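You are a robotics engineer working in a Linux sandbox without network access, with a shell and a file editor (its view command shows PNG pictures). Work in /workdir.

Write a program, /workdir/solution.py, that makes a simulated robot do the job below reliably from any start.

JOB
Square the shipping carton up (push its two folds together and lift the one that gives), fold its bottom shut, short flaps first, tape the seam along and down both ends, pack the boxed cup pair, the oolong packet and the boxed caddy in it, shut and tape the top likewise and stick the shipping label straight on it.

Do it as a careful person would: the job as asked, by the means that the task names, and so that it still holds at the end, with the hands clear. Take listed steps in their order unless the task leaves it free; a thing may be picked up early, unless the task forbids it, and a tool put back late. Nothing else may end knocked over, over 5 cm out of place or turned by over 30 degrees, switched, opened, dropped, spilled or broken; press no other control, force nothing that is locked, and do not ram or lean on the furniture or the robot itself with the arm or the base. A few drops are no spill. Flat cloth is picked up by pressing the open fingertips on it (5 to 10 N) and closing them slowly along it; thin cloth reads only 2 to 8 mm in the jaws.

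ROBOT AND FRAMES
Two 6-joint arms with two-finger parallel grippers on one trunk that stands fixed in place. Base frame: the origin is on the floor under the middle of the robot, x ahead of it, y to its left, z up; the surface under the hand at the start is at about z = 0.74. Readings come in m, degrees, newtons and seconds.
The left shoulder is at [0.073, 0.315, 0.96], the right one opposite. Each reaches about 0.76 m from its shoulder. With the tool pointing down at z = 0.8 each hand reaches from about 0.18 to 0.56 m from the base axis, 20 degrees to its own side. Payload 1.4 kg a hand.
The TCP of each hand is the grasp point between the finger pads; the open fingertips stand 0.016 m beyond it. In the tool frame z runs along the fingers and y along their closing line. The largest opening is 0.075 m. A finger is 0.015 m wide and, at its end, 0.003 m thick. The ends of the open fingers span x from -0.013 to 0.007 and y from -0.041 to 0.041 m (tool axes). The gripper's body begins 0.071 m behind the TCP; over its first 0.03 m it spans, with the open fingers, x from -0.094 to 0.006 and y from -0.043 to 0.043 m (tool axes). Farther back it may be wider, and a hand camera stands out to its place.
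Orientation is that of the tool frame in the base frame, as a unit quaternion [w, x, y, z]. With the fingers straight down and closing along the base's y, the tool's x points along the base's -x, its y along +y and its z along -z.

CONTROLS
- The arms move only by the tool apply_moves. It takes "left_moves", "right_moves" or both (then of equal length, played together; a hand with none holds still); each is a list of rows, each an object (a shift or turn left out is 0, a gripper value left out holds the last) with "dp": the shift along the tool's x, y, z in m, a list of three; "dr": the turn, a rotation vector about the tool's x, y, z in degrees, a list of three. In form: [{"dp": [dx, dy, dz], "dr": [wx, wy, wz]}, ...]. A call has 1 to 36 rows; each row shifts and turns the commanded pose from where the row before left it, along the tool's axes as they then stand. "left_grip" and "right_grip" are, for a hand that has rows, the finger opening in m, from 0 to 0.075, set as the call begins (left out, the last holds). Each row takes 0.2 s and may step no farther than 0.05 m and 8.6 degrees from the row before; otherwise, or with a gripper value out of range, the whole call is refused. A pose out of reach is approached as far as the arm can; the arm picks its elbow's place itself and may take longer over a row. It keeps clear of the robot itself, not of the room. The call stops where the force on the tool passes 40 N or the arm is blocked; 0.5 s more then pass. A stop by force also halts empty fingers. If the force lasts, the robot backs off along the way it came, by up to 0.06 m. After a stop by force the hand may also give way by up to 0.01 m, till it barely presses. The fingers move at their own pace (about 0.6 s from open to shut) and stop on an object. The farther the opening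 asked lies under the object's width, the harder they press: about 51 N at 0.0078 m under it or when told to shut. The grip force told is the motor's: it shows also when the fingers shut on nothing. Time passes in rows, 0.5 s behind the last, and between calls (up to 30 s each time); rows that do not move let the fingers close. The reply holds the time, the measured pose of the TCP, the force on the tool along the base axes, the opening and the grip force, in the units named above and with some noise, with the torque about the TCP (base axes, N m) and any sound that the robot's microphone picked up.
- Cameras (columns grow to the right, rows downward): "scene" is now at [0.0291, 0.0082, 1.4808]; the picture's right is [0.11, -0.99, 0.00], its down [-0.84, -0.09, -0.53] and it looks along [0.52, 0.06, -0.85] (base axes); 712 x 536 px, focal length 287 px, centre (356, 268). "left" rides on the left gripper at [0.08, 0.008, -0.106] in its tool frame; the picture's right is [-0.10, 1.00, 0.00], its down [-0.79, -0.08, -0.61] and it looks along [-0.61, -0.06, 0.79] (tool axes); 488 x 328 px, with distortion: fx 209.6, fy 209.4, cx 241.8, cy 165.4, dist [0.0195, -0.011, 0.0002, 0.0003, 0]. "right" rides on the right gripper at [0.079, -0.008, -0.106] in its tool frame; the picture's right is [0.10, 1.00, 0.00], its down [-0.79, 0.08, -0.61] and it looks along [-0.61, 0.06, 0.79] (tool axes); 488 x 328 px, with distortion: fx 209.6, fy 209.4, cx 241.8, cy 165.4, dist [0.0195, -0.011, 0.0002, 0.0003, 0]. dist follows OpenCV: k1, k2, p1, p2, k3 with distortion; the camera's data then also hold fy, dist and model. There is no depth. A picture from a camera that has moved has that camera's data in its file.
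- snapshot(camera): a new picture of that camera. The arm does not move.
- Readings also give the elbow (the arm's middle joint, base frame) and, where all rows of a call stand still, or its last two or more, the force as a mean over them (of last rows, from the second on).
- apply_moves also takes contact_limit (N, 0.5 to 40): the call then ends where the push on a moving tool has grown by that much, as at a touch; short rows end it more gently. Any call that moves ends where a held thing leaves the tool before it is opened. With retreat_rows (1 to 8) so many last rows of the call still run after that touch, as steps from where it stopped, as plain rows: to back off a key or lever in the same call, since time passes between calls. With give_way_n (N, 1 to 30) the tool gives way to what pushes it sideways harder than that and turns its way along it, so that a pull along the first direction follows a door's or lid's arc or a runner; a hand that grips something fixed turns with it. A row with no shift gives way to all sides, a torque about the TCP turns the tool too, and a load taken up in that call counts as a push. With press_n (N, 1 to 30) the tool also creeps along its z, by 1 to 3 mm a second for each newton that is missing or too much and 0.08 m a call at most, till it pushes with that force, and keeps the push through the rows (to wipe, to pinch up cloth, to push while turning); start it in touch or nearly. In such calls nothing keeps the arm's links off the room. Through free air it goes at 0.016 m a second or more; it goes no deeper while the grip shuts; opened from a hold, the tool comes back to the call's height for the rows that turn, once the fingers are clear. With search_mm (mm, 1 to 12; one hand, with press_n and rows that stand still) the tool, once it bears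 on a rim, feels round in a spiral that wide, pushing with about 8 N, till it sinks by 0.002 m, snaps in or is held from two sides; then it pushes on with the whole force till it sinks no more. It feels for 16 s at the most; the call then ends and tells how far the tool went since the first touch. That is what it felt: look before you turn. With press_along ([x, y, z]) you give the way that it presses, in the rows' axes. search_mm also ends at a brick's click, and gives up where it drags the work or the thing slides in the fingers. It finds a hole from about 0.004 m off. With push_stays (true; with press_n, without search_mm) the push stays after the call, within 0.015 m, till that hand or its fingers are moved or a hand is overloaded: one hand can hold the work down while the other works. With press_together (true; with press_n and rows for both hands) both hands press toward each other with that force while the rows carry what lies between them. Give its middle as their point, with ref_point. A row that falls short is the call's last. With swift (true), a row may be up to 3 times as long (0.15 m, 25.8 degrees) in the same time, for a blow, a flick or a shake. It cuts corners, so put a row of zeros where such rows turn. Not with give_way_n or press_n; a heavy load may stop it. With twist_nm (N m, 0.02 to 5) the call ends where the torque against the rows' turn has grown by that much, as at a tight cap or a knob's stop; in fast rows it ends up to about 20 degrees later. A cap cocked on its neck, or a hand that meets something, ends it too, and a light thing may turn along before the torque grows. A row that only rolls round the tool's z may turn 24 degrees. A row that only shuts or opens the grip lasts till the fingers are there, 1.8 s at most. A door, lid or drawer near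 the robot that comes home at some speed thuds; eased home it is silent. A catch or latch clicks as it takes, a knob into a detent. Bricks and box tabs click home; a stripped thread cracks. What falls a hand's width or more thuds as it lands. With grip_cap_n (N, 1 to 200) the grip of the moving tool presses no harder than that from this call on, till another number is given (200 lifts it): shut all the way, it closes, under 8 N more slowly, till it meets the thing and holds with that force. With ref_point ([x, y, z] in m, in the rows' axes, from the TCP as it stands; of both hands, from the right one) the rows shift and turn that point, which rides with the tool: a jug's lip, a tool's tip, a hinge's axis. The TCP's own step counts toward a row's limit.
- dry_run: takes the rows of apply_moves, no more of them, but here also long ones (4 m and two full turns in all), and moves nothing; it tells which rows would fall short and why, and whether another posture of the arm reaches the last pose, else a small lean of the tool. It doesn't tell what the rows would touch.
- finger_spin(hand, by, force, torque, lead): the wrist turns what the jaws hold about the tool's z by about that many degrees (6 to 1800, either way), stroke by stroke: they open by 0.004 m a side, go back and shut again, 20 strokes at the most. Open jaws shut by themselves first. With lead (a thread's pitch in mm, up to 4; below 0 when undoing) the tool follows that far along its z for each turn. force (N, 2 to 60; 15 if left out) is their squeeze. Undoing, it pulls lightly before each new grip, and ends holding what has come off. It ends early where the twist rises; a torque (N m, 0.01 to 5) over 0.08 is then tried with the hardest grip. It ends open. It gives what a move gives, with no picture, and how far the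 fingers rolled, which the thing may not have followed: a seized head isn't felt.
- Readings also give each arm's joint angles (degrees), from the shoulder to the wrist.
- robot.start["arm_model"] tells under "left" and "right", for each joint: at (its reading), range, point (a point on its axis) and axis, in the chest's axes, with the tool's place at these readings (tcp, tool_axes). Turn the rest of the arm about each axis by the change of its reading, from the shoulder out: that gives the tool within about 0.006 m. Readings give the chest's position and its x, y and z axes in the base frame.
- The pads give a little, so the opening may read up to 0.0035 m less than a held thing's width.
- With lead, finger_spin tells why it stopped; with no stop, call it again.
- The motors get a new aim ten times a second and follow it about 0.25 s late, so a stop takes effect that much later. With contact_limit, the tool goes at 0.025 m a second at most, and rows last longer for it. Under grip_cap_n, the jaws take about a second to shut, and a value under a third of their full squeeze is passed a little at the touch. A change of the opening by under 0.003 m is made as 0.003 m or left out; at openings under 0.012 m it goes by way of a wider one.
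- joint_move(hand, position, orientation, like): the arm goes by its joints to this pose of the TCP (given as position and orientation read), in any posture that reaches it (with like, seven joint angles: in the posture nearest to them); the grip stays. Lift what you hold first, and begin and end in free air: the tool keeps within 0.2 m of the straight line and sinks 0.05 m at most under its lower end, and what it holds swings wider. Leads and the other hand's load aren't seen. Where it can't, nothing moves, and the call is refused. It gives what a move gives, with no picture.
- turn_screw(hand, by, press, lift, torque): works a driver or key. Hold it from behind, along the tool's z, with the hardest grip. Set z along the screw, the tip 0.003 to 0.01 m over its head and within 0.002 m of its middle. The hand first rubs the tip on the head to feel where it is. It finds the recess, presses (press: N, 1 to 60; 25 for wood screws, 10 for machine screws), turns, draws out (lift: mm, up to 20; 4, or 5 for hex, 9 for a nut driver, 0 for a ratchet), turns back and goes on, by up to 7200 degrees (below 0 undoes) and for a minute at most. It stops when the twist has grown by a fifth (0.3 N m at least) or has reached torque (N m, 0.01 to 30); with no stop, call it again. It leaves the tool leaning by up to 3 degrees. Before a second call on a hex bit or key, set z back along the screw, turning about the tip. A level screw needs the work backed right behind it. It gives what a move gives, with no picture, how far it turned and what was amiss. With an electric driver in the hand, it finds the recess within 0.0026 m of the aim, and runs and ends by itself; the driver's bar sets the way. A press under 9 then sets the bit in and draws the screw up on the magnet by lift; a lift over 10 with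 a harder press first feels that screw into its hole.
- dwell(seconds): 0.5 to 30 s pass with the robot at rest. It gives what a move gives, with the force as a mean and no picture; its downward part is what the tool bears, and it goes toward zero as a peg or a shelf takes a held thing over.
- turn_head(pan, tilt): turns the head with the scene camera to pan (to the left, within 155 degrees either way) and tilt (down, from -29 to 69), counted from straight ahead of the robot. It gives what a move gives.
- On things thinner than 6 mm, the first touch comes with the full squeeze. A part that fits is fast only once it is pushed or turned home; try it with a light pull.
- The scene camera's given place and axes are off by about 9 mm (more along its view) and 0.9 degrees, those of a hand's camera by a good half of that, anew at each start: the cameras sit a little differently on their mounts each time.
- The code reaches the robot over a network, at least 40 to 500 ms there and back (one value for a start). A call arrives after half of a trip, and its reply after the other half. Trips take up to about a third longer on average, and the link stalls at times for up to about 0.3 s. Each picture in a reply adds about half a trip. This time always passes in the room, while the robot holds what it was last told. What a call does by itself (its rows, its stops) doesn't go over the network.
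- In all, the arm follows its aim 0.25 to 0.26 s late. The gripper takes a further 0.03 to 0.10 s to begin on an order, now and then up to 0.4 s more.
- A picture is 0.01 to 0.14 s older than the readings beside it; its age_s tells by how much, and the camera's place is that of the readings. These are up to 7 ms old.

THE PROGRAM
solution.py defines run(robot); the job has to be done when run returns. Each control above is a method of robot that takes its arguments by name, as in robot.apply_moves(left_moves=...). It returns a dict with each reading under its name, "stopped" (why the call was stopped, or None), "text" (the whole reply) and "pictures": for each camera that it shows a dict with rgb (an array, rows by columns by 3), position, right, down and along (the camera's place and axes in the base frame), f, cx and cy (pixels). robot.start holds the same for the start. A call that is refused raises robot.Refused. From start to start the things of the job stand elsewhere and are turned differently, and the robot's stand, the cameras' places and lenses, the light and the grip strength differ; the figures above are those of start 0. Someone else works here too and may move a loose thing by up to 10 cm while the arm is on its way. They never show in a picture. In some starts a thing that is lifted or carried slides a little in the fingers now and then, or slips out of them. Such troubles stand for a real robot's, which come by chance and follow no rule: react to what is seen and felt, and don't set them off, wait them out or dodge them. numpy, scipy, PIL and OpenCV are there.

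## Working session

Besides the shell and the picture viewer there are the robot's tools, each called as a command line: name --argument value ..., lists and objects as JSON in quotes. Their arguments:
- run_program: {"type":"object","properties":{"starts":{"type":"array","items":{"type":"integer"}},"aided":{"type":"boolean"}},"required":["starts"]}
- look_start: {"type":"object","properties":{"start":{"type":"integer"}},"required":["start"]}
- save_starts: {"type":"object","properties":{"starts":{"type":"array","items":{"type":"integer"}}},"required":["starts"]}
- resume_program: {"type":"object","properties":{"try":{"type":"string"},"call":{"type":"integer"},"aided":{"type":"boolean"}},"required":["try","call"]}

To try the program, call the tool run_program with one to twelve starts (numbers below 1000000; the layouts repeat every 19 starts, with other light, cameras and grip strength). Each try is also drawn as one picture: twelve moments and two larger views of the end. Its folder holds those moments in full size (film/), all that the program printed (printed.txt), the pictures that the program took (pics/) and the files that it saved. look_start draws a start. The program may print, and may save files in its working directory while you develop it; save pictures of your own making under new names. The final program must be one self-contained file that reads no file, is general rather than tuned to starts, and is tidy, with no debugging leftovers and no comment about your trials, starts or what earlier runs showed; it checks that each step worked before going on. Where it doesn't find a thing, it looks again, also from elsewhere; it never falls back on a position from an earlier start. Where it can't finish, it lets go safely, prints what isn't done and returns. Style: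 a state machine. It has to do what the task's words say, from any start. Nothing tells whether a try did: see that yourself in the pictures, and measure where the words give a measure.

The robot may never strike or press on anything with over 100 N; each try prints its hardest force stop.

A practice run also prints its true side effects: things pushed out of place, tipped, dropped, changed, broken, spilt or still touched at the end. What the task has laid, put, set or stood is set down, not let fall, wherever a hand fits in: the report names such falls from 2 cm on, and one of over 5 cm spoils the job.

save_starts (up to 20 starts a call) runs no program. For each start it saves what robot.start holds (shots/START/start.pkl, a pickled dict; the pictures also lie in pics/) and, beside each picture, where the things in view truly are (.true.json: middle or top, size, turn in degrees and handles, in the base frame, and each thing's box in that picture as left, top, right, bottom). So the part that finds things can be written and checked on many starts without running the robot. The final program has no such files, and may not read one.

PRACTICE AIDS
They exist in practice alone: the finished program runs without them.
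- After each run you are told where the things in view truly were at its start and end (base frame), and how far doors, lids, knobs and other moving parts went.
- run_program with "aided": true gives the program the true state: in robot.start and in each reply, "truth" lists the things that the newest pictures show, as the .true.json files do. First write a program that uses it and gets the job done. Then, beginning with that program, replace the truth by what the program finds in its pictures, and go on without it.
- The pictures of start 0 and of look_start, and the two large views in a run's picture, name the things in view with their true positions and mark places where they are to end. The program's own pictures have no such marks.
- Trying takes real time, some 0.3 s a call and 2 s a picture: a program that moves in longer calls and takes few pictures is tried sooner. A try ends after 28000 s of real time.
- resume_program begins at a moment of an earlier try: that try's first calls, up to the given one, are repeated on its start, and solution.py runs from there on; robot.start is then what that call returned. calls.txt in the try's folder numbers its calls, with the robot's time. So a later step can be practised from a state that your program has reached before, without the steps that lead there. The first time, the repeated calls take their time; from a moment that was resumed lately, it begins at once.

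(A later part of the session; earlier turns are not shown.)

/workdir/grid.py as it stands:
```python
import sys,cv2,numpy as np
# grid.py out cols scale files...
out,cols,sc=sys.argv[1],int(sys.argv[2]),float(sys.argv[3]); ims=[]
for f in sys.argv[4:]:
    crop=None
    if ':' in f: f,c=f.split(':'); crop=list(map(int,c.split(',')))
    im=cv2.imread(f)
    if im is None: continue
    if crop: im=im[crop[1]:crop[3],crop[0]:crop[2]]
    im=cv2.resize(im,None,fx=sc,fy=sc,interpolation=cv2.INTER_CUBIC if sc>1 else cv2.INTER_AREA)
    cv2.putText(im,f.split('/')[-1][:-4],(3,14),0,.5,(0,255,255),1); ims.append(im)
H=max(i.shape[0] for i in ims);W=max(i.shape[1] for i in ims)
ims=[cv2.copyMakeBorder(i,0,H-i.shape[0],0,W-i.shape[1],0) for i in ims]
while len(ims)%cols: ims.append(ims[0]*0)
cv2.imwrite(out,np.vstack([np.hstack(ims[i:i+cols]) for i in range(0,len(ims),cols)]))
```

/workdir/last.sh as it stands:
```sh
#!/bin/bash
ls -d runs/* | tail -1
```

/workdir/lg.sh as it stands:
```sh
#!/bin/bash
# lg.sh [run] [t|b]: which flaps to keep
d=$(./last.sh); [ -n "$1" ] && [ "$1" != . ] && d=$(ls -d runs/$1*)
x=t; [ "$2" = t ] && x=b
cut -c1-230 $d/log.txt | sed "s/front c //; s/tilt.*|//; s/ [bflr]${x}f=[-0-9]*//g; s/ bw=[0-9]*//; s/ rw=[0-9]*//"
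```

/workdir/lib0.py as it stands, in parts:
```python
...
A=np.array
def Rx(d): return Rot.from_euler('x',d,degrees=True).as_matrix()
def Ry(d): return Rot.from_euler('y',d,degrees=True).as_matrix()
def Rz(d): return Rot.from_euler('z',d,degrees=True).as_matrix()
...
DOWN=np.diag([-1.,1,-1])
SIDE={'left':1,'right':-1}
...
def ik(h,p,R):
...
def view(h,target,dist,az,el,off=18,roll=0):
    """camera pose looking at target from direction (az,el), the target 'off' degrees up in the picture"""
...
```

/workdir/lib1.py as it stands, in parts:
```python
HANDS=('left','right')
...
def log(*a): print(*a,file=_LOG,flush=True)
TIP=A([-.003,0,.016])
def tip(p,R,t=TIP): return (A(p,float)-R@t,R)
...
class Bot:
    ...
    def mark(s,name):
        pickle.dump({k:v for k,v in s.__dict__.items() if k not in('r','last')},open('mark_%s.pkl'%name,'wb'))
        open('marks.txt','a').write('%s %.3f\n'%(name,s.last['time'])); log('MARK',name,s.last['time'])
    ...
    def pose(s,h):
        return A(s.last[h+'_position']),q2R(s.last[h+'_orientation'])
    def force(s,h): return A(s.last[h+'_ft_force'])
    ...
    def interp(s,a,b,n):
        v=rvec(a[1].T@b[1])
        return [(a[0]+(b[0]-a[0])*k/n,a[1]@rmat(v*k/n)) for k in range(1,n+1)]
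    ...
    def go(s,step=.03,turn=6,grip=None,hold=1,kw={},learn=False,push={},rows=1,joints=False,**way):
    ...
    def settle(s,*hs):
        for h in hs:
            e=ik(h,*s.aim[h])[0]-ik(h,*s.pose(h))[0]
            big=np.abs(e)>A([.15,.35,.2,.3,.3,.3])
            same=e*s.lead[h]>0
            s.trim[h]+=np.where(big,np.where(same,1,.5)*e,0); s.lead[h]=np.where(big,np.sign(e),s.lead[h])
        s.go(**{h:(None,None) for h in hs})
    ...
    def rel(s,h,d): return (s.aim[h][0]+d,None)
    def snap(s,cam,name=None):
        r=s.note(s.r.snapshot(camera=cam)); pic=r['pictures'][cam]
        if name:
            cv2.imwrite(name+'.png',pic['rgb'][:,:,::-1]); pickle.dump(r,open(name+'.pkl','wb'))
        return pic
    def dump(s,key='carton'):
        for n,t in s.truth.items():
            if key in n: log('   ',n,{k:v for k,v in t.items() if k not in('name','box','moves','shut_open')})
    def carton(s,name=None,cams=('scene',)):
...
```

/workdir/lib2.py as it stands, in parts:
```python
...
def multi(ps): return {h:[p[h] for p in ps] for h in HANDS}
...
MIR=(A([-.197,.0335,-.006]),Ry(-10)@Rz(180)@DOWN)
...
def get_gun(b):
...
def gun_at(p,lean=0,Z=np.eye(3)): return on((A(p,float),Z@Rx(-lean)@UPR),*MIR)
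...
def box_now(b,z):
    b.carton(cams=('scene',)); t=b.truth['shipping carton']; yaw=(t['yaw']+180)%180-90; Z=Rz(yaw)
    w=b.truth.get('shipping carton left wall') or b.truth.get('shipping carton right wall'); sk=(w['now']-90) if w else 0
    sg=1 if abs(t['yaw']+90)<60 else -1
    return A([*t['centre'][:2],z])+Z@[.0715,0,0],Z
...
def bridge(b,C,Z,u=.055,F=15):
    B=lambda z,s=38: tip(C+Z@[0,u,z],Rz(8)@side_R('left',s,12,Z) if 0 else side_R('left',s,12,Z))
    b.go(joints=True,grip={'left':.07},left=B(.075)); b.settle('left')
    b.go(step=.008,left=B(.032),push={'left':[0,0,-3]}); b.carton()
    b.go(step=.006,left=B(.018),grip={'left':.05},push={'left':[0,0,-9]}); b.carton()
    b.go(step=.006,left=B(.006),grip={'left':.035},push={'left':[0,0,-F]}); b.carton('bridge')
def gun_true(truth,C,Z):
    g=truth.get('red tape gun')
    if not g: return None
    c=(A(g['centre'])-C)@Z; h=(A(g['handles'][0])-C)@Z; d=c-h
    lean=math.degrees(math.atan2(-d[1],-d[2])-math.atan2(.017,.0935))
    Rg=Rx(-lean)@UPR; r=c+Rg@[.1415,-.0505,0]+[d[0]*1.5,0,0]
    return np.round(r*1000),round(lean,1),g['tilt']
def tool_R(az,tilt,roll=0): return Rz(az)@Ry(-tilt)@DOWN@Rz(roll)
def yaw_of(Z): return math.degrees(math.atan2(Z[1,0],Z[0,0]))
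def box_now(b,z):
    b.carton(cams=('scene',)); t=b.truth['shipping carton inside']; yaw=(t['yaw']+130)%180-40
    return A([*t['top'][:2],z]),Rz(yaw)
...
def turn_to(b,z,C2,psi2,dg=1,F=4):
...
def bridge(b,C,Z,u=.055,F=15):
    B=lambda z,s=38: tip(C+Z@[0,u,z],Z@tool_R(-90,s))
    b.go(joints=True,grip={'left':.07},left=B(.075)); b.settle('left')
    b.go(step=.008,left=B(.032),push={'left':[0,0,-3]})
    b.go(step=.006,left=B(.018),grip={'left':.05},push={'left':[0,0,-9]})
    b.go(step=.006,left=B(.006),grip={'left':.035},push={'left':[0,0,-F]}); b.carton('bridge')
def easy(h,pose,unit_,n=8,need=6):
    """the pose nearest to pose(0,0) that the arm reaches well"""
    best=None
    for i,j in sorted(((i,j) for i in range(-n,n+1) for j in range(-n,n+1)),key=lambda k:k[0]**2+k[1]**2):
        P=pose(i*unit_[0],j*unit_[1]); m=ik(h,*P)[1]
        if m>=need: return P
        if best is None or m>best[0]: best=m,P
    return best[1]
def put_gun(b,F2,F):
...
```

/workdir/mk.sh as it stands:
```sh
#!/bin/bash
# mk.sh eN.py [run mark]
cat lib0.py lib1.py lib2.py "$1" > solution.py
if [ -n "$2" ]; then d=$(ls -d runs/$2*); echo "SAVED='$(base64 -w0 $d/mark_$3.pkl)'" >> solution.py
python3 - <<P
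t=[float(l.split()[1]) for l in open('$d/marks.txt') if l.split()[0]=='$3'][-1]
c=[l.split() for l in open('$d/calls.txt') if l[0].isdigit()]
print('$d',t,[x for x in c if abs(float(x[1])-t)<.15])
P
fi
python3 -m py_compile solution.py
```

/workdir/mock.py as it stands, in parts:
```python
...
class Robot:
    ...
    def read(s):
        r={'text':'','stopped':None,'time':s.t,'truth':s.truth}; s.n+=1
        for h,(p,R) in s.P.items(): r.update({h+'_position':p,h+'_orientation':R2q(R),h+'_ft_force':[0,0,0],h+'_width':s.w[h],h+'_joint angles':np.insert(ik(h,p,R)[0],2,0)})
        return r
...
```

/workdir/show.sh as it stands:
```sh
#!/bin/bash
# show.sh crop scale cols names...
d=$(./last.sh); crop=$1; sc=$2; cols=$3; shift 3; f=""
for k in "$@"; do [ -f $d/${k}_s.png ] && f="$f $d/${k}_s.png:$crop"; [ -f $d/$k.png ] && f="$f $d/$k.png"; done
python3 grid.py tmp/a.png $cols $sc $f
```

```bash
cd /workdir && cat >> lib2.py <<'E'
def tape(b,C,Z,dv=-.017,W=4.):
    b.at['right']=MIR[1].T@(-MIR[0])
    G=lambda u,z,lean=0: gun_at(C+Z@[dv,u,z],lean,Z)
    def pf(Fu,Fz): return {'right':Z@[0,Fu,W-Fz]}
    def tr(n,*a):
        T=b.truth; b.truth={}; b.snap('scene',n+'_s'); p,R=b.pose('right'); r=(p+R@b.at['right']-C)@Z
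        t=b.truth.get('shipping carton',{}); log('    ',n,'read',np.round(r*1000),'true',gun_true(b.truth,C,Z),np.round(b.force('right')@Z,1),t.get('centre'),t.get('yaw')); b.truth={**T,**b.truth}
    b.quiet=True
    b.go(step=.006,right=G(-.1145,-.055,0)); b.go(rows=3,hold=2,right=(None,None),push=pf(5,0)); tr('a')
    b.go(step=.006,right=G(-.1145,-.018,0),push=pf(4.5,0)); tr('b')
    b.go(step=.005,right=G(-.1145,.003,0),push=pf(2.5,0)); tr('c')
    b.go(step=.005,right=[G(-.11,.016,0),G(-.09,.022,0)],push=pf(0,0)); tr('d')
    b.go(rows=3,right=G(-.088,.0175,0),push=pf(0,7)); tr('e')
    b.go(step=.008,right=G(-.015,.0175,5),push=pf(0,8)); tr('f'); b.mark('f')
    H=lambda z: tip(C+Z@[.054,.0,z],Z@tool_R(-143,55))
    b.go(step=.01,left=b.rel('left',Z@[0,.02,.025]),push={'left':[0,0,0]})
    b.go(joints=True,grip={'left':0},left=[(b.aim['left'][0]+Z@[.05,0,0],H(0)[1]),H(.03)]); b.settle('left')
    b.go(step=.008,left=H(.006)); b.go(rows=3,left=H(.006),push={'left':[0,0,-13]}); tr('g')
    b.go(step=.008,right=G(.08,.0175,42),push=pf(0,7)); tr('h')
    b.go(step=.005,right=G(.105,.0175,48),push=pf(0,3)); tr('i')
    b.go(step=.005,right=[G(.12,.014,50),G(.128,-.002,52)],push=pf(0,0)); tr('j')
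    b.go(rows=3,right=G(.1145,-.008,54),push=pf(-4,0)); tr('k')
    b.go(step=.006,right=G(.1145,-.058,54),push=pf(-4.5,0)); tr('l'); b.mark('l')
    for l in(45,37,30,24):
        r=b.go(turn=3,right=G(.1145,-.058,l),push=pf(-3,0)); tr('m%d'%l)
        if 'snap' in r['text']: break
    b.go(step=.01,right=[G(.15,-.05,l),G(.16,.05,20)],push=pf(0,0)); tr('n')
    b.go(step=.01,left=H(.05),push={'left':[0,0,0]})
    b.go(right=[G(.15,.08,10),gun_at([.36,-.28,C[2]+.087],0,Rz(30))])
    b.go(joints=True,left=([.33,.25,1.0],DOWN)); tr('o'); b.at['right']=TIP
E
cat > e35.py <<'E'
def run(robot):
    b=Bot(robot); z=.8355
    for h in HANDS: b.trim[h]*=0
    turn_to(b,.862,(.40,-.02),60); b.mark('a')
    for h in HANDS: b.trim[h]*=0
    b.quiet=True
    b.go(joints=True,right=([.36,-.25,.95],DOWN))
    get_gun(b)
    b.go(joints=True,right=gun_at([.44,-.25,.87],0,Rz(30)))
    C,Z=box_now(b,z); bridge(b,C,Z)
    C,Z=box_now(b,z); b.v['CZ']=C,Z
    b.go(right=gun_at(C+Z@[-.01,-.14,-.045],5,Z)); b.settle('right'); b.carton('aa',('scene','left','right'))
    b.mark('b')
    tape(b,C,Z); b.mark('c')
E
./mk.sh e35.py 055 e && python3 mock.py runs/055_start2/mark_e.pkl
```

```text
runs/055_start2 646.4 [['477', '646.4', 's', 'apply_moves'], ['478', '646.5', 's', 'snapshot']]
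mock ok 64 calls 95 s
```

resume_program --try "055_start2" --call 478 --aided true

```text
start 2: the program ran to its end; ended at 780 s after 91 calls; force stops 0; side effects: pc gun is still touched; picture: runs/056_start2/film.png
truly, at the start (base frame, m): shipping carton middle [0.451, 0.109, 0.742], turned -90.0 degrees; boxed cup pair middle [0.312, 0.384, 0.759], turned -35.0 degrees; shipping carton inside top [0.408, 0.109, 0.813], turned -90.0 degrees; oolong packet middle [0.453, 0.318, 0.757], turned 132.0 degrees; boxed caddy middle [0.554, 0.417, 0.76], turned -129.0 degrees; shipping label middle [0.628, -0.335, 0.815], turned -90.0 degrees; shipping carton back bottom flap middle [0.366, -0.03, 0.751], turned to 0.0 degrees (shut 90.0, open 0.0); millstone lid middle [0.345, 0.51, 0.752], turned 90.0 degrees; shipping carton back wall middle [0.45, -0.031, 0.751], turned to 178.0 degrees (shut 90.0, open 0.0); shipping carton front bottom flap middle [0.367, 0.109, 0.742], turned to 0.0 degrees (shut 90.0, open 0.0); millstone bowl middle [0.475, 0.524, 0.771], turned -30.0 degrees; shipping carton left bottom flap middle [0.371, 0.14, 0.748], turned to 0.0 degrees (shut 90.0, open 0.0); shipping carton left wall middle [0.451, 0.139, 0.748], turned to 2.0 degrees (shut 90.0, open 0.0); infuser basket middle [0.335, 0.6, 0.758], turned 90.0 degrees; shipping carton back top flap middle [0.534, -0.031, 0.751], turned to 0.0 degrees (shut 90.0, open 0.0); shipping carton left top flap middle [0.531, 0.139, 0.748], turned to 0.0 degrees (shut 90.0, open 0.0)
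truly, at the end (base frame, m): shipping carton middle [0.431, 0.048, 0.79], turned -31.0 degrees; shipping label middle [0.628, -0.335, 0.815], turned -90.0 degrees; red tape gun middle [0.389, -0.321, 1.06], turned 84.0 degrees; shipping carton left top flap middle [0.341, 0.02, 0.834], turned to 89.7 degrees (shut 90.0, open 0.0); shipping carton front top flap middle [0.413, 0.018, 0.838], turned to 90.0 degrees (shut 90.0, open 0.0); shipping carton left wall middle [0.309, 0.037, 0.79], turned to 87.3 degrees (shut 90.0, open 0.0); shipping carton back top flap middle [0.382, -0.048, 0.838], turned to 90.1 degrees (shut 90.0, open 0.0); millstone lid middle [0.345, 0.51, 0.752], turned 90.0 degrees; millstone bowl middle [0.475, 0.524, 0.771], turned -30.0 degrees; shipping carton back wall middle [0.363, -0.079, 0.79], turned to 92.7 degrees (shut 90.0, open 0.0); carton leaflet middle [0.656, 0.065, 0.886], turned -84.0 degrees; tasting cup middle [0.4, -0.5, 0.754], turned 90.0 degrees; tasting cup middle [0.32, -0.5, 0.754], turned 90.0 degrees; infuser basket middle [0.335, 0.6, 0.758], turned 90.0 degrees; tasting cup middle [0.24, -0.5, 0.754], turned 90.0 degrees; little teapot middle [0.489, -0.544, 0.765], turned -82.0 degrees
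truly, parts that move: shipping carton back bottom flap turns from 90 (shut) to 0 (open) degrees: 0 at the start, 0 to 90 on the way, 90 at the end; shipping carton back wall turns from 90 (shut) to 0 (open) degrees: 178 at the start, 92.7 to 178 on the way, 92.7 at the end; shipping carton front bottom flap turns from 90 (shut) to 0 (open) degrees: 0 at the start, 0 to 90 on the way, 90 at the end; shipping carton left bottom flap turns from 90 (shut) to 0 (open) degrees: 0 at the start, 0 to 89.7 on the way, 89.7 at the end; shipping carton left wall turns from 90 (shut) to 0 (open) degrees: 2 at the start, 2 to 87.3 on the way, 87.3 at the end; shipping carton back top flap turns from 90 (shut) to 0 (open) degrees: 0 at the start, 0 to 90.4 on the way, 90.1 at the end; shipping carton left top flap turns from 90 (shut) to 0 (open) degrees: 0 at the start, -0.6 to 101.4 on the way, 89.7 at the end; shipping carton front top flap turns from 90 (shut) to 0 (open) degrees: -0.9 at the start, -0.9 to 90.3 on the way, 90 at the end
```

```bash
cd /workdir && ./lg.sh . t | cut -c1-150; d=$(./last.sh); python3 grid.py tmp/a.png 2 1 $d/aa_l.png $d/aa_r.png;  python3 grid.py tmp/b.png 3 2 $d/aa_s.png:280,190,520,360 $d/f_s.png:280,190,520,360 $d/o_s.png:280,190,520,360; python3 grid.py tmp/c.png 1 1 tmp/a.png tmp/b.png
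```

```text
   CARTON None [0.461, 0.088, 0.79] yaw -83.0  btf=52 ftf=52 ltf=88 lw=87 rtf=88
t654.3 l [0.4559 0.199  0.8147] e [ 3  9 -7] [ 1.2 -1.3 -0.1] F [ 2.   6.3 -1.3] w 0.0357
t654.3 r [ 0.3315 -0.0406  0.8215] e [ 3 -3  0] [-0.1 -0.2 -0.8] F [-4.1 -6.4  1.9] w 0.0365
   CARTON t0 [0.46, 0.085, 0.79] yaw -83.0  btf=52 ftf=52 ltf=88 lw=87 rtf=88
t655.8 l [0.4197 0.1779 0.8159] e [-8  1 -6] [ 0.8  2.2 -0.7] F [ 2.7  4.1 -1.4] w 0.0361
t655.8 r [ 0.3706 -0.0752  0.8275] e [12 -2  6] [ 0.3 -2.4 -2.4] F [-2.7 -3.3  1.2] w 0.0361
t657.4 l [0.3923 0.1572 0.8182] e [-8 -1 -4] [-0.   1.4 -1.3] F [ 1.7  4.4 -0.3] w 0.0361
t657.4 r [ 0.4007 -0.0985  0.8287] e [10  3  7] [ 1.  -3.5 -0.1] F [-1.3 -1.3  0.9] w 0.0361
t658.8 l [0.3579 0.1294 0.8215] e [-15  -2   0] [-0.3  1.9 -3.1] F [-0.3  3.3 -2.2] w 0.0361
t658.8 r [ 0.4304 -0.117   0.8245] e [8 6 3] [ 1.6 -1.1 -1.1] F [-1.9 -1.1 -0.7] w 0.0361
t660.3 l [0.3368 0.0971 0.8235] e [-10  -1   2] [-0.3  1.  -2.1] F [ 0.   2.5 -1.3] w 0.0365
t660.3 r [ 0.4491 -0.1331  0.8235] e [-5  5  2] [ 1.4  1.2 -0.4] F [-2.7  0.4  1.1] w 0.0361
   CARTON t1 [0.431, 0.048, 0.79] yaw -31.0  btf=52 ftf=52 ltf=88 lw=87 rtf=88
   CARTON t2 [0.431, 0.048, 0.79] yaw -31.0  btf=52 ftf=52 ltf=88 lw=87 rtf=88
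MARK a 664.6
    red tape gun {'centre': [0.483, -0.358, 0.769], 'size': [0.307, 0.125, 0.058], 'yaw': -29.0, 'tilt': 0, 'foot_top_z': [0.74, 0.798], 'handles': [[
    red tape gun {'centre': [0.424, -0.283, 0.769], 'size': [0.307, 0.125, 0.058], 'yaw': -56.0, 'tilt': 0, 'foot_top_z': [0.74, 0.798], 'handles': [[
   CARTON None [0.431, 0.048, 0.79] yaw -31.0  btf=52 ftf=52 ltf=88 lw=87 rtf=88
   CARTON bridge [0.431, 0.048, 0.79] yaw -31.0  btf=90 ftf=89 ltf=90 lw=87 rtf=90
   CARTON None [0.431, 0.048, 0.79] yaw -31.0  btf=90 ftf=89 ltf=90 lw=87 rtf=90
   CARTON aa [0.431, 0.048, 0.79] yaw -31.0  btf=90 ftf=90 ltf=90 lw=87 rtf=90
MARK b 721.9
  >> heard: rip
     a read [ -15. -114.  -53.] true (array([  -4., -118.,  -52.]), 0.5, 93) [-0.2 -4.  -2.5] [0.431, 0.048, 0.79] -31.0
  >> heard: snap, rip
     b read [ -17. -114.  -22.] true (array([  -6., -117.,  -22.]), -0.6, 92) [ 0.8 -4.5 -7.2] [0.431, 0.048, 0.79] -31.0
  >> heard: rip
     c read [ -17. -116.   -2.] true (array([  -6., -117.,   -3.]), -0.7, 92) [ 0.5 -3.1 -5.9] [0.431, 0.048, 0.79] -31.0
     d read [-18. -86.  20.] true (array([ -8., -86.,  19.]), -1.7, 92) [ 1.8 -3.  -3.6] [0.431, 0.048, 0.79] -31.0
  >> heard: rip
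     e read [-20. -85.  14.] true (array([ -9., -86.,  15.]), -1.2, 92) [ 0.7 -2.9  3.7] [0.431, 0.048, 0.79] -31.0
  >> heard: rip, rip
     f read [-19. -21.  14.] true (array([-10., -21.,  16.]), 5.6, 92) [ 0.6 -2.8  2. ] [0.431, 0.048, 0.79] -31.0
MARK f 736.6
     g read [-20. -21.  14.] true (array([ -8., -20.,  16.]), 5.1, 92) [ 2.4 -2.1  1.8] [0.431, 0.048, 0.79] -31.0
  >> heard: rip, rip, rip, rip, rip
     h read [-18.  73.  15.] true (array([-10.,  72.,  17.]), 44.3, 91) [-1.  -0.5  2.7] [0.431, 0.048, 0.79] -31.0
     i read [-23.  94.  16.] true (array([-14.,  95.,  17.]), 50.5, 90) [-2.2 -1.3 -2.2] [0.431, 0.048, 0.79] -31.0
     j read [-20. 122.  -3.] true (array([-11., 124.,  -4.]), 53.4, 91) [-0.2  0.3 -2.7] [0.431, 0.048, 0.79] -31.0
     k read [-20. 108.  -4.] true (array([-11., 115.,  -6.]), 55.6, 91) [-0.3  4.6 -2.1] [0.431, 0.048, 0.79] -31.0
  >> heard: rip, snap, rip
     l read [-19. 109. -56.] true (array([-10., 114., -56.]), 56.1, 91) [-0.1  5.5 -1. ] [0.431, 0.048, 0.79] -31.0
MARK l 762.2
     m45 read [-14. 110. -52.] true (array([ -5., 115., -53.]), 46.4, 92) [ 2.2  3.7 -6.1] [0.431, 0.048, 0.79] -31.0
  >> heard: snap
     m37 read [-14. 111. -51.] true (array([ -5., 116., -52.]), 38.6, 93) [ 0.7  5.2 -5. ] [0.431, 0.048, 0.79] -31.0
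     n read [ -9. 162.  55.] true (array([  0., 166.,  53.]), 20.1, 93) [-0.  -0.6 -5.2] [0.431, 0.048, 0.79] -31.0
     o read [-247. -100.   83.] true (array([-274.,  -94.,   85.]), -2.2, 92) [ 0.2  1.2 -5. ] [0.431, 0.048, 0.79] -31.0
MARK c 779.5
```

View /workdir/tmp/c.png

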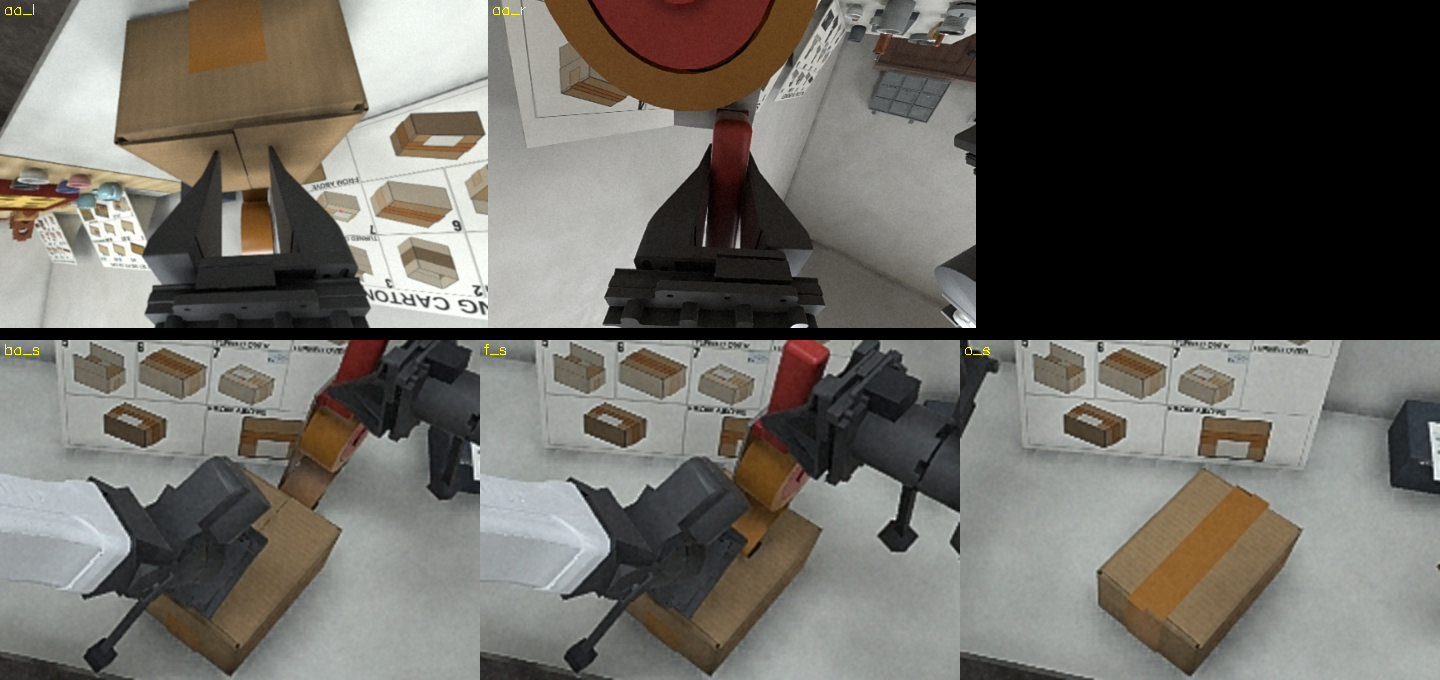

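```bash
cd /workdir && ls runs/056_start2 runs/056_start2/film | head -70 | tr '\n' ' '; python3 -c "
import cv2;i=cv2.imread('runs/056_start2/film.png');print(i.shape)
H,W=i.shape[:2]; cv2.imwrite('tmp/a.png',i[int(H*.55):])"; grep -h -o '"name": "goal[^}]*' shots/*/pics/*.true.json | sort | uniq | head
```

```text
runs/056_start2: a_s.pkl a_s.png aa_l.pkl aa_l.png aa_r.pkl aa_r.png aa_s.pkl aa_s.png b_s.pkl b_s.png bridge_s.pkl bridge_s.png c_s.pkl c_s.png calls.txt d_s.pkl d_s.png e_s.pkl e_s.png f_s.pkl f_s.png film film.png g_s.pkl g_s.png h_s.pkl h_s.png i_s.pkl i_s.png j_s.pkl j_s.png k_s.pkl k_s.png l_s.pkl l_s.png log.txt m37_s.pkl m37_s.png m45_s.pkl m45_s.png mark_a.pkl mark_b.pkl mark_c.pkl mark_f.pkl mark_l.pkl marks.txt n_s.pkl n_s.png o_s.pkl o_s.png pics printed.txt solution.py t0_s.pkl t0_s.png t1_s.pkl t1_s.png t2_s.pkl t2_s.png  runs/056_start2/film: 00_552s.png 01_646s.png 02_654s.png 03_665s.png 04_710s.png 05_722s.png 06_729s.png 07_737s.png (1000, 1280, 3)
```

View /workdir/tmp/a.png

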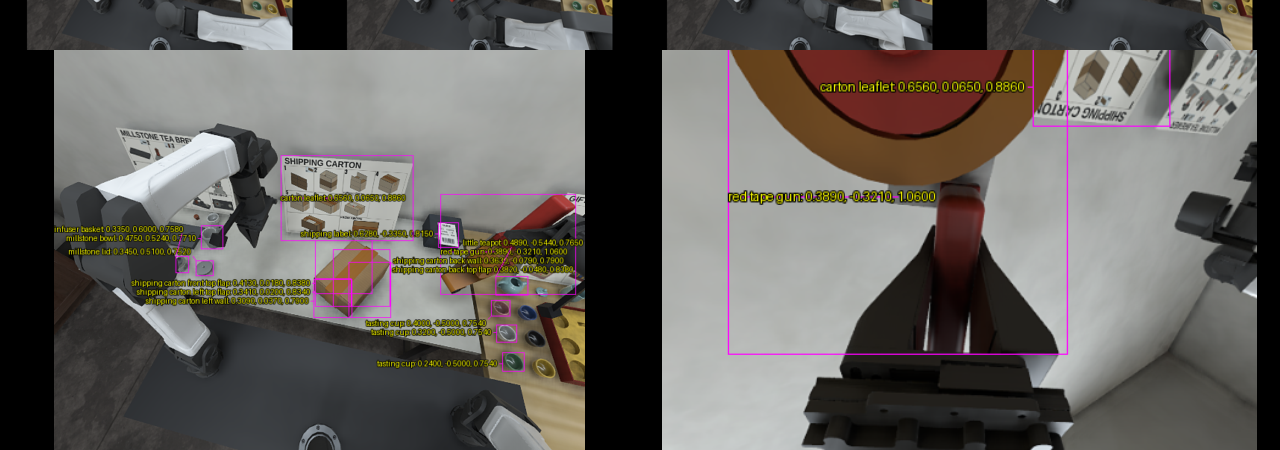

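```bash
cd /workdir && cat > e36.py <<'E'
def look(b,h,name,target,dist,az,el,off=18):
    P=easy(h,lambda i,j:view(h,target,dist,az+i,el+j,off,0),(4,3),n=10,need=4)
    b.go(joints=True,**{h:P}); b.snap(h,name)
def run(robot):
    b=Bot(robot); b.at['right']=TIP; b.quiet=True
    fr=lambda c,y:(A(c)+Rz(y)@[.1415,-.0505,0],Rz(y))
    C,Z=b.v['CZ']
    put_gun(b,fr([.402,-.282,.769],-57),fr([.422,-.293,.769],-2)); b.mark('a')
    turn_to(b,.862,(.41,.03),0); b.mark('b')
    C,Z=box_now(b,.79)
    look(b,'left','l',C+[0,.1,0],.15,100,25); b.go(joints=True,left=([.33,.3,1.0],DOWN))
    look(b,'right','r',C+[0,-.1,0],.15,-100,30); b.go(joints=True,right=([.36,-.3,.98],DOWN))
    look(b,'right','f1',[.6,-.335,.81],.16,180,35)
    look(b,'right','f2',[.6,-.335,.81],.16,130,15)
    b.go(joints=True,right=([.36,-.3,.98],DOWN))
    look(b,'left','lf',[.63,.03,.80],.16,175,35); b.go(joints=True,left=([.33,.3,1.0],DOWN)); b.mark('c')
E
./mk.sh e36.py 056 c && python3 mock.py runs/056_start2/mark_c.pkl
```

```text
runs/056_start2 779.5 [['568', '779.5', 's', 'apply_moves'], ['569', '779.5', 's', 'snapshot']]
mock ok 37 calls 62 s
```

resume_program --try "056_start2" --call 569 --aided true

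```text
start 2: the program ran to its end; ended at 865 s after 50 calls; force stops 0; side effects: pc gun on the floor; picture: runs/057_start2/film.png
truly, at the start (base frame, m): shipping carton middle [0.451, 0.109, 0.742], turned -90.0 degrees; boxed cup pair middle [0.312, 0.384, 0.759], turned -35.0 degrees; shipping carton inside top [0.408, 0.109, 0.813], turned -90.0 degrees; oolong packet middle [0.453, 0.318, 0.757], turned 132.0 degrees; boxed caddy middle [0.554, 0.417, 0.76], turned -129.0 degrees; shipping label middle [0.628, -0.335, 0.815], turned -90.0 degrees; shipping carton back bottom flap middle [0.366, -0.03, 0.751], turned to 0.0 degrees (shut 90.0, open 0.0); millstone lid middle [0.345, 0.51, 0.752], turned 90.0 degrees; shipping carton back wall middle [0.45, -0.031, 0.751], turned to 178.0 degrees (shut 90.0, open 0.0); shipping carton front bottom flap middle [0.367, 0.109, 0.742], turned to 0.0 degrees (shut 90.0, open 0.0); millstone bowl middle [0.475, 0.524, 0.771], turned -30.0 degrees; shipping carton left bottom flap middle [0.371, 0.14, 0.748], turned to 0.0 degrees (shut 90.0, open 0.0); shipping carton left wall middle [0.451, 0.139, 0.748], turned to 2.0 degrees (shut 90.0, open 0.0); infuser basket middle [0.335, 0.6, 0.758], turned 90.0 degrees; shipping carton back top flap middle [0.534, -0.031, 0.751], turned to 0.0 degrees (shut 90.0, open 0.0); shipping carton left top flap middle [0.531, 0.139, 0.748], turned to 0.0 degrees (shut 90.0, open 0.0)
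truly, at the end (base frame, m): shipping carton middle [0.526, 0.012, 0.79], turned -73.0 degrees; shipping label middle [0.628, -0.335, 0.815], turned -90.0 degrees; shipping carton right top flap middle [0.476, -0.076, 0.834], turned to 89.7 degrees (shut 90.0, open 0.0); shipping carton right wall middle [0.488, -0.11, 0.79], turned to 87.3 degrees (shut 90.0, open 0.0); tasting cup middle [0.4, -0.5, 0.754], turned 90.0 degrees; tasting cup middle [0.32, -0.5, 0.754], turned 90.0 degrees; shipping carton left wall middle [0.428, 0.085, 0.79], turned to 87.3 degrees (shut 90.0, open 0.0); shipping carton left top flap middle [0.44, 0.051, 0.834], turned to 89.7 degrees (shut 90.0, open 0.0); shipping carton back top flap middle [0.425, -0.026, 0.838], turned to 90.0 degrees (shut 90.0, open 0.0); shipping carton back wall middle [0.391, -0.037, 0.79], turned to 92.7 degrees (shut 90.0, open 0.0); tasting cup middle [0.24, -0.5, 0.754], turned 90.0 degrees; millstone lid middle [0.345, 0.51, 0.752], turned 90.0 degrees; millstone bowl middle [0.475, 0.524, 0.771], turned -30.0 degrees; little teapot middle [0.489, -0.544, 0.765], turned -82.0 degrees; shipping carton front top flap middle [0.492, 0.001, 0.838], turned to 90.0 degrees (shut 90.0, open 0.0); tasting cup middle [0.4, -0.58, 0.754], turned 90.0 degrees
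truly, parts that move: shipping carton back bottom flap turns from 90 (shut) to 0 (open) degrees: 0 at the start, 0 to 90 on the way, 90 at the end; shipping carton back wall turns from 90 (shut) to 0 (open) degrees: 178 at the start, 92.7 to 178 on the way, 92.7 at the end; shipping carton front bottom flap turns from 90 (shut) to 0 (open) degrees: 0 at the start, 0 to 90 on the way, 90 at the end; shipping carton left bottom flap turns from 90 (shut) to 0 (open) degrees: 0 at the start, 0 to 89.7 on the way, 89.7 at the end; shipping carton left wall turns from 90 (shut) to 0 (open) degrees: 2 at the start, 2 to 87.3 on the way, 87.3 at the end; shipping carton back top flap turns from 90 (shut) to 0 (open) degrees: 0 at the start, 0 to 90.4 on the way, 90 at the end; shipping carton left top flap turns from 90 (shut) to 0 (open) degrees: 0 at the start, 0 to 90 on the way, 89.7 at the end; shipping carton right top flap turns from 90 (shut) to 0 (open) degrees: 88.7 at the start, 88.7 to 90 on the way, 89.7 at the end
```

```bash
cd /workdir && ./lg.sh . t | grep -v '^t' | cut -c1-150; ./show.sh 0,0,1,1 1 3 l r lf f1 f2
```

```text
    red tape gun {'centre': [0.402, -0.288, 0.769], 'size': [0.307, 0.125, 0.058], 'yaw': -58.0, 'tilt': 0, 'foot_top_z': [0.74, 0.798], 'handles': [[
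    red tape gun {'centre': [0.423, -0.296, 0.769], 'size': [0.307, 0.125, 0.058], 'yaw': -3.0, 'tilt': 0, 'foot_top_z': [0.74, 0.798], 'handles': [[0
MARK a 815.8
   CARTON None [0.431, 0.048, 0.79] yaw -31.0  btf=90 ftf=90 ltf=89 lw=87 rtf=89
   CARTON t0 [0.435, 0.043, 0.79] yaw -31.0  btf=90 ftf=90 ltf=89 lw=87 rtf=89
   CARTON t1 [0.504, 0.02, 0.79] yaw -80.0  btf=90 ftf=90 ltf=89 lw=87 rtf=89
  >> heard: thud, thud
   CARTON t2 [0.504, 0.019, 0.79] yaw -80.0  btf=90 ftf=90 ltf=89 lw=87 rtf=89
MARK b 835.0
   CARTON None [0.504, 0.019, 0.79] yaw -80.0  btf=90 ftf=90 ltf=89 lw=87 rtf=89
MARK c 864.6
```

View /workdir/tmp/a.png

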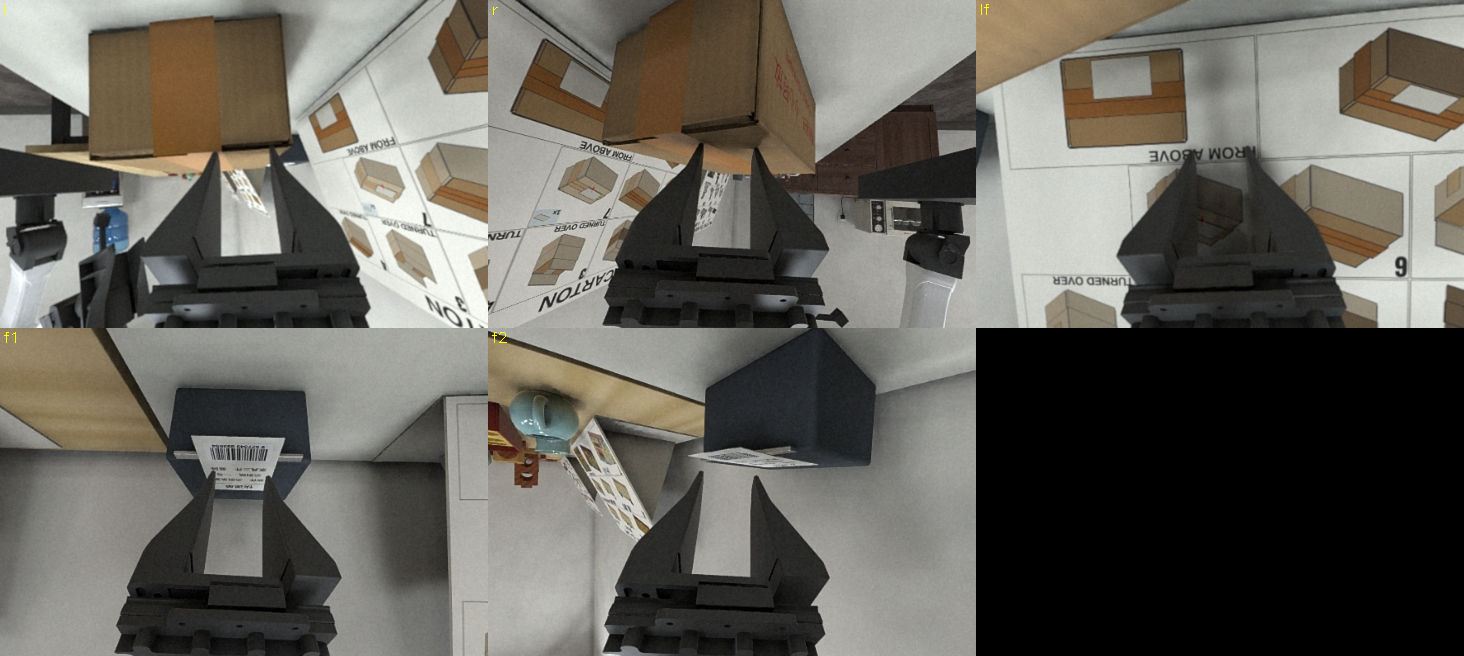

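```bash
cd /workdir && python3 - <<'E'
import cv2
i=cv2.imread('runs/057_start2/lf.png')[::-1,::-1]
a=cv2.resize(i[70:328,0:200],None,fx=3,fy=3,interpolation=cv2.INTER_CUBIC); b=cv2.resize(i[70:328,250:430],None,fx=3,fy=3,interpolation=cv2.INTER_CUBIC)
import numpy as np
cv2.imwrite('tmp/a.png',np.hstack([a,b]))
E
```

```text
(no output)
```

View /workdir/tmp/a.png

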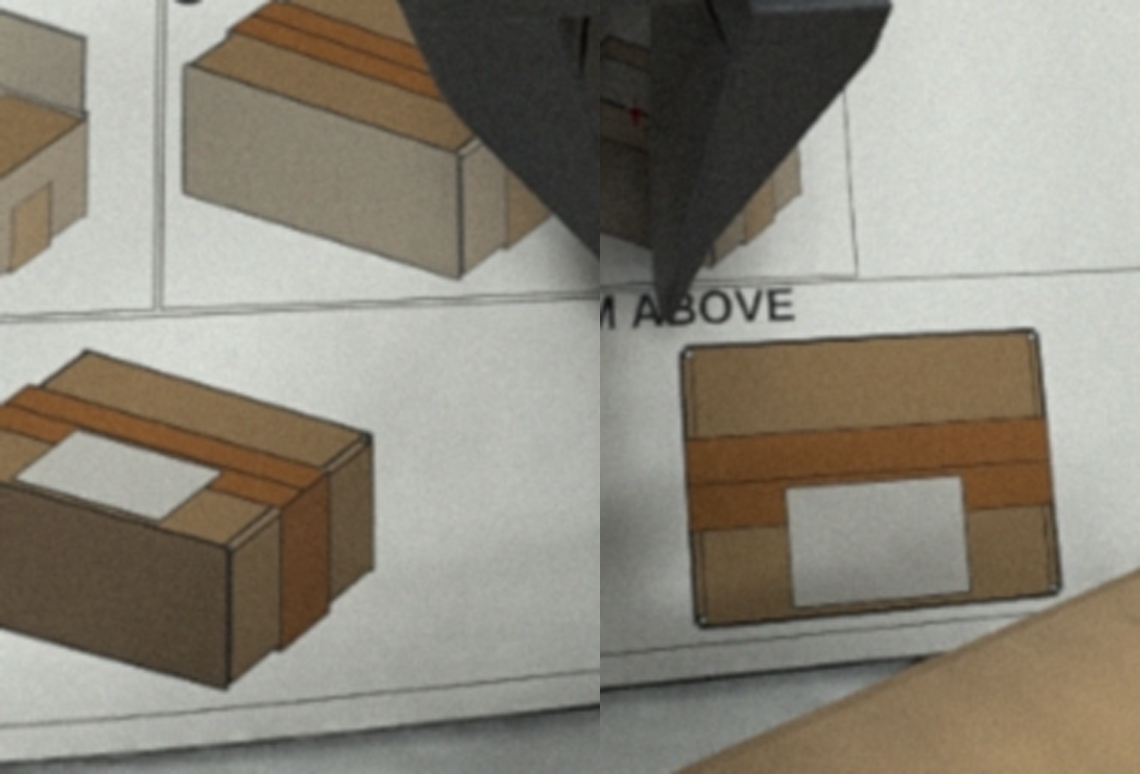

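```bash
cd /workdir && cat >> lib2.py <<'E'
def clamp(C,psi,out=0,lift=0,s=22):
    Z=Rz(psi); P={}
    for h,sg in SIDE.items():
        t=np.interp(-sg*psi,[-60,0,60],[0,20,38])
        P[h]=easy(h,lambda i,j:tip(C+Z@[0,sg*(.1045+out),-.025+lift],Z@Ry(-t-i)@Rx(-sg*(s+j))@DOWN),(3,1))
    return P
def carry(b,z,C2,psi2,F=7):
    C,Z=box_now(b,z); psi=yaw_of(Z); C2=A([*C2,z])
    f=lambda psi,F: {h:Rz(psi)@[0,-sg*F,0] for h,sg in SIDE.items()}
    b.quiet=True
    b.go(joints=True,grip={h:0 for h in HANDS},**multi([clamp(C,psi,.02,.08),clamp(C,psi,.02)])); b.settle(*HANDS)
    b.go(step=.008,**clamp(C,psi)); b.quiet=False; b.go(rows=3,push=f(psi,F),**clamp(C,psi)); b.carton('t0')
    n=int(abs(psi2-psi)/15)+1
    for k in range(1,n+1):
        a=psi+(psi2-psi)*k/n; b.go(step=.012,hold=int(k==n),push=f(a,F),**clamp(C+(C2-C)*k/n,a))
    b.carton('t1'); b.quiet=True
    b.go(rows=2,push=f(0,0),**clamp(C2,psi2)); b.go(step=.015,**multi([clamp(C2,psi2,.02),clamp(C2,psi2,.03,.1)])); b.carton('t2')
    if 'MOCK' in globals(): b.v['mockbox']=C2[:2],psi2
def flat_R(az,pitch,side=1):
    """fingers closing up and down, pointing toward az; side 1: camera on the left"""
    return Rz(az)@Ry(pitch)@A([[0,0,1.],[side,0,0],[0,side,0]])
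E
cat > e37.py <<'E'
def run(robot):
    b=Bot(robot); b.at['right']=TIP; b.quiet=True
    for h in HANDS: b.trim[h]*=0
    carry(b,.8355,(.40,.03),5); b.go(joints=True,left=([.33,.25,1.0],DOWN),right=([.36,-.25,.98],DOWN)); b.mark('a')
    b.quiet=False
    E=A([.578,-.335,.815]); SD=-1
    P=lambda d,z=0,p=25: tip(E+[d,0,z],flat_R(0,p,SD))
    b.go(joints=True,grip={'right':.024},right=[P(-.04,.06),P(-.02,.006)]); b.settle('right')
    b.go(joints=True,left=easy('left',lambda i,j:view('left',E+[0,0,0],.33,115+i,22+j,22),(4,3),need=3))
    def see(n): b.snap('right',n+'_r'); b.snap('left',n+'_l'); b.dump('label')
    see('a')
    b.go(step=.005,right=P(.014,0)); b.settle('right'); see('b')
    b.go(hold=4,grip={'right':0},right=(None,None),kw={'grip_cap_n':15}); see('c'); b.mark('b')
    b.go(step=.004,right=P(.004,.015)); see('d')
    b.go(step=.006,right=P(-.02,.04)); see('e')
    b.go(step=.01,right=P(-.08,.07)); see('f'); b.mark('c')
E
./mk.sh e37.py 057 a && python3 mock.py runs/057_start2/mark_a.pkl; python3 - <<'E'
exec(open('/workdir/cap.py').read())
for sd in(1,-1):
  print(sd,[ik('right',*tip([x,y,.815],flat_R(0,25,sd)))[1].round() for x,y in((.49,-.43),(.5,-.25),(.59,-.335),(.70,-.34))],[[ik('right',*tip([.4,y,.845],flat_R(az,30,sd)))[1].round() for az in(0,45,90,120)] for y in(-.08,0)])
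E
```

```text
runs/057_start2 815.8 [['588', '815.8', 's', 'apply_moves'], ['589', '815.8', 's', 'snapshot'], ['590', '815.9', 's', 'snapshot']]
mock ok 21 calls 29 s
1 [np.float64(30.0), np.float64(17.0), np.float64(33.0), np.float64(32.0)] [[np.float64(2.0), np.float64(24.0), np.float64(29.0), np.float64(1.0)], [np.float64(-7.0), np.float64(32.0), np.float64(34.0), np.float64(11.0)]]
-1 [np.float64(19.0), np.float64(21.0), np.float64(28.0), np.float64(28.0)] [[np.float64(39.0), np.float64(17.0), np.float64(-39.0), np.float64(-25.0)], [np.float64(38.0), np.float64(29.0), np.float64(-18.0), np.float64(-43.0)]]
```

```bash
cd /workdir && sed -i 's/SD=-1/SD=1/' e37.py && ./mk.sh e37.py 057 a && python3 mock.py runs/057_start2/mark_a.pkl
```

```text
runs/057_start2 815.8 [['588', '815.8', 's', 'apply_moves'], ['589', '815.8', 's', 'snapshot'], ['590', '815.9', 's', 'snapshot']]
mock ok 21 calls 29 s
```

resume_program --try "057_start2" --call 590 --aided true

```text
start 2: the program ran to its end; ended at 860 s after 36 calls; force stops 0; side effects: pc label is still touched; picture: runs/058_start2/film.png
truly, at the start (base frame, m): shipping carton middle [0.451, 0.109, 0.742], turned -90.0 degrees; boxed cup pair middle [0.312, 0.384, 0.759], turned -35.0 degrees; shipping carton inside top [0.408, 0.109, 0.813], turned -90.0 degrees; oolong packet middle [0.453, 0.318, 0.757], turned 132.0 degrees; boxed caddy middle [0.554, 0.417, 0.76], turned -129.0 degrees; shipping label middle [0.628, -0.335, 0.815], turned -90.0 degrees; shipping carton back bottom flap middle [0.366, -0.03, 0.751], turned to 0.0 degrees (shut 90.0, open 0.0); millstone lid middle [0.345, 0.51, 0.752], turned 90.0 degrees; shipping carton back wall middle [0.45, -0.031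, 0.751], turned to 178.0 degrees (shut 90.0, open 0.0); shipping carton front bottom flap middle [0.367, 0.109, 0.742], turned to 0.0 degrees (shut 90.0, open 0.0); millstone bowl middle [0.475, 0.524, 0.771], turned -30.0 degrees; shipping carton left bottom flap middle [0.371, 0.14, 0.748], turned to 0.0 degrees (shut 90.0, open 0.0); shipping carton left wall middle [0.451, 0.139, 0.748], turned to 2.0 degrees (shut 90.0, open 0.0); infuser basket middle [0.335, 0.6, 0.758], turned 90.0 degrees; shipping carton back top flap middle [0.534, -0.031, 0.751], turned to 0.0 degrees (shut 90.0, open 0.0); shipping carton left top flap middle [0.531, 0.139, 0.748], turned to 0.0 degrees (shut 90.0, open 0.0)
truly, at the end (base frame, m): shipping label middle [0.528, -0.333, 0.872], turned -90.0 degrees; red tape gun middle [0.423, -0.296, 0.769], turned -3.0 degrees; shipping carton right top flap middle [0.4, -0.034, 0.834], turned to 89.7 degrees (shut 90.0, open 0.0); label feeder middle [0.661, -0.335, 0.777], turned -90.0 degrees; tasting cup middle [0.4, -0.5, 0.754], turned 90.0 degrees; shipping carton front top flap middle [0.434, 0.037, 0.838], turned to 90.0 degrees (shut 90.0, open 0.0); little teapot middle [0.489, -0.544, 0.765], turned -82.0 degrees; tasting cup middle [0.32, -0.5, 0.754], turned 90.0 degrees; shipping carton back top flap middle [0.362, 0.027, 0.838], turned to 90.0 degrees (shut 90.0, open 0.0); carton leaflet middle [0.656, 0.065, 0.886], turned -84.0 degrees; tasting cup middle [0.4, -0.58, 0.754], turned 90.0 degrees; shipping carton back wall middle [0.327, 0.025, 0.79], turned to 92.7 degrees (shut 90.0, open 0.0); tasting cup middle [0.24, -0.5, 0.754], turned 90.0 degrees; tasting cup middle [0.32, -0.58, 0.754], turned 90.0 degrees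; little teapot lid middle [0.495, -0.66, 0.754], turned 90.0 degrees; tasting cup middle [0.24, -0.58, 0.754], turned 90.0 degrees
truly, parts that move: shipping carton back bottom flap turns from 90 (shut) to 0 (open) degrees: 0 at the start, 0 to 90 on the way, 90 at the end; shipping carton back wall turns from 90 (shut) to 0 (open) degrees: 178 at the start, 92.7 to 178 on the way, 92.7 at the end; shipping carton front bottom flap turns from 90 (shut) to 0 (open) degrees: 0 at the start, 0 to 0 on the way, 0 at the end; shipping carton left bottom flap turns from 90 (shut) to 0 (open) degrees: 0 at the start, 0 to 0 on the way, 0 at the end; shipping carton left wall turns from 90 (shut) to 0 (open) degrees: 2 at the start, 2 to 87.3 on the way, 87.3 at the end; shipping carton back top flap turns from 90 (shut) to 0 (open) degrees: 0 at the start, 0 to 90.1 on the way, 90 at the end; shipping carton left top flap turns from 90 (shut) to 0 (open) degrees: 0 at the start, 0 to 89.7 on the way, 89.7 at the end; shipping carton front top flap turns from 90 (shut) to 0 (open) degrees: 90 at the start, 90 to 90 on the way, 90 at the end
```

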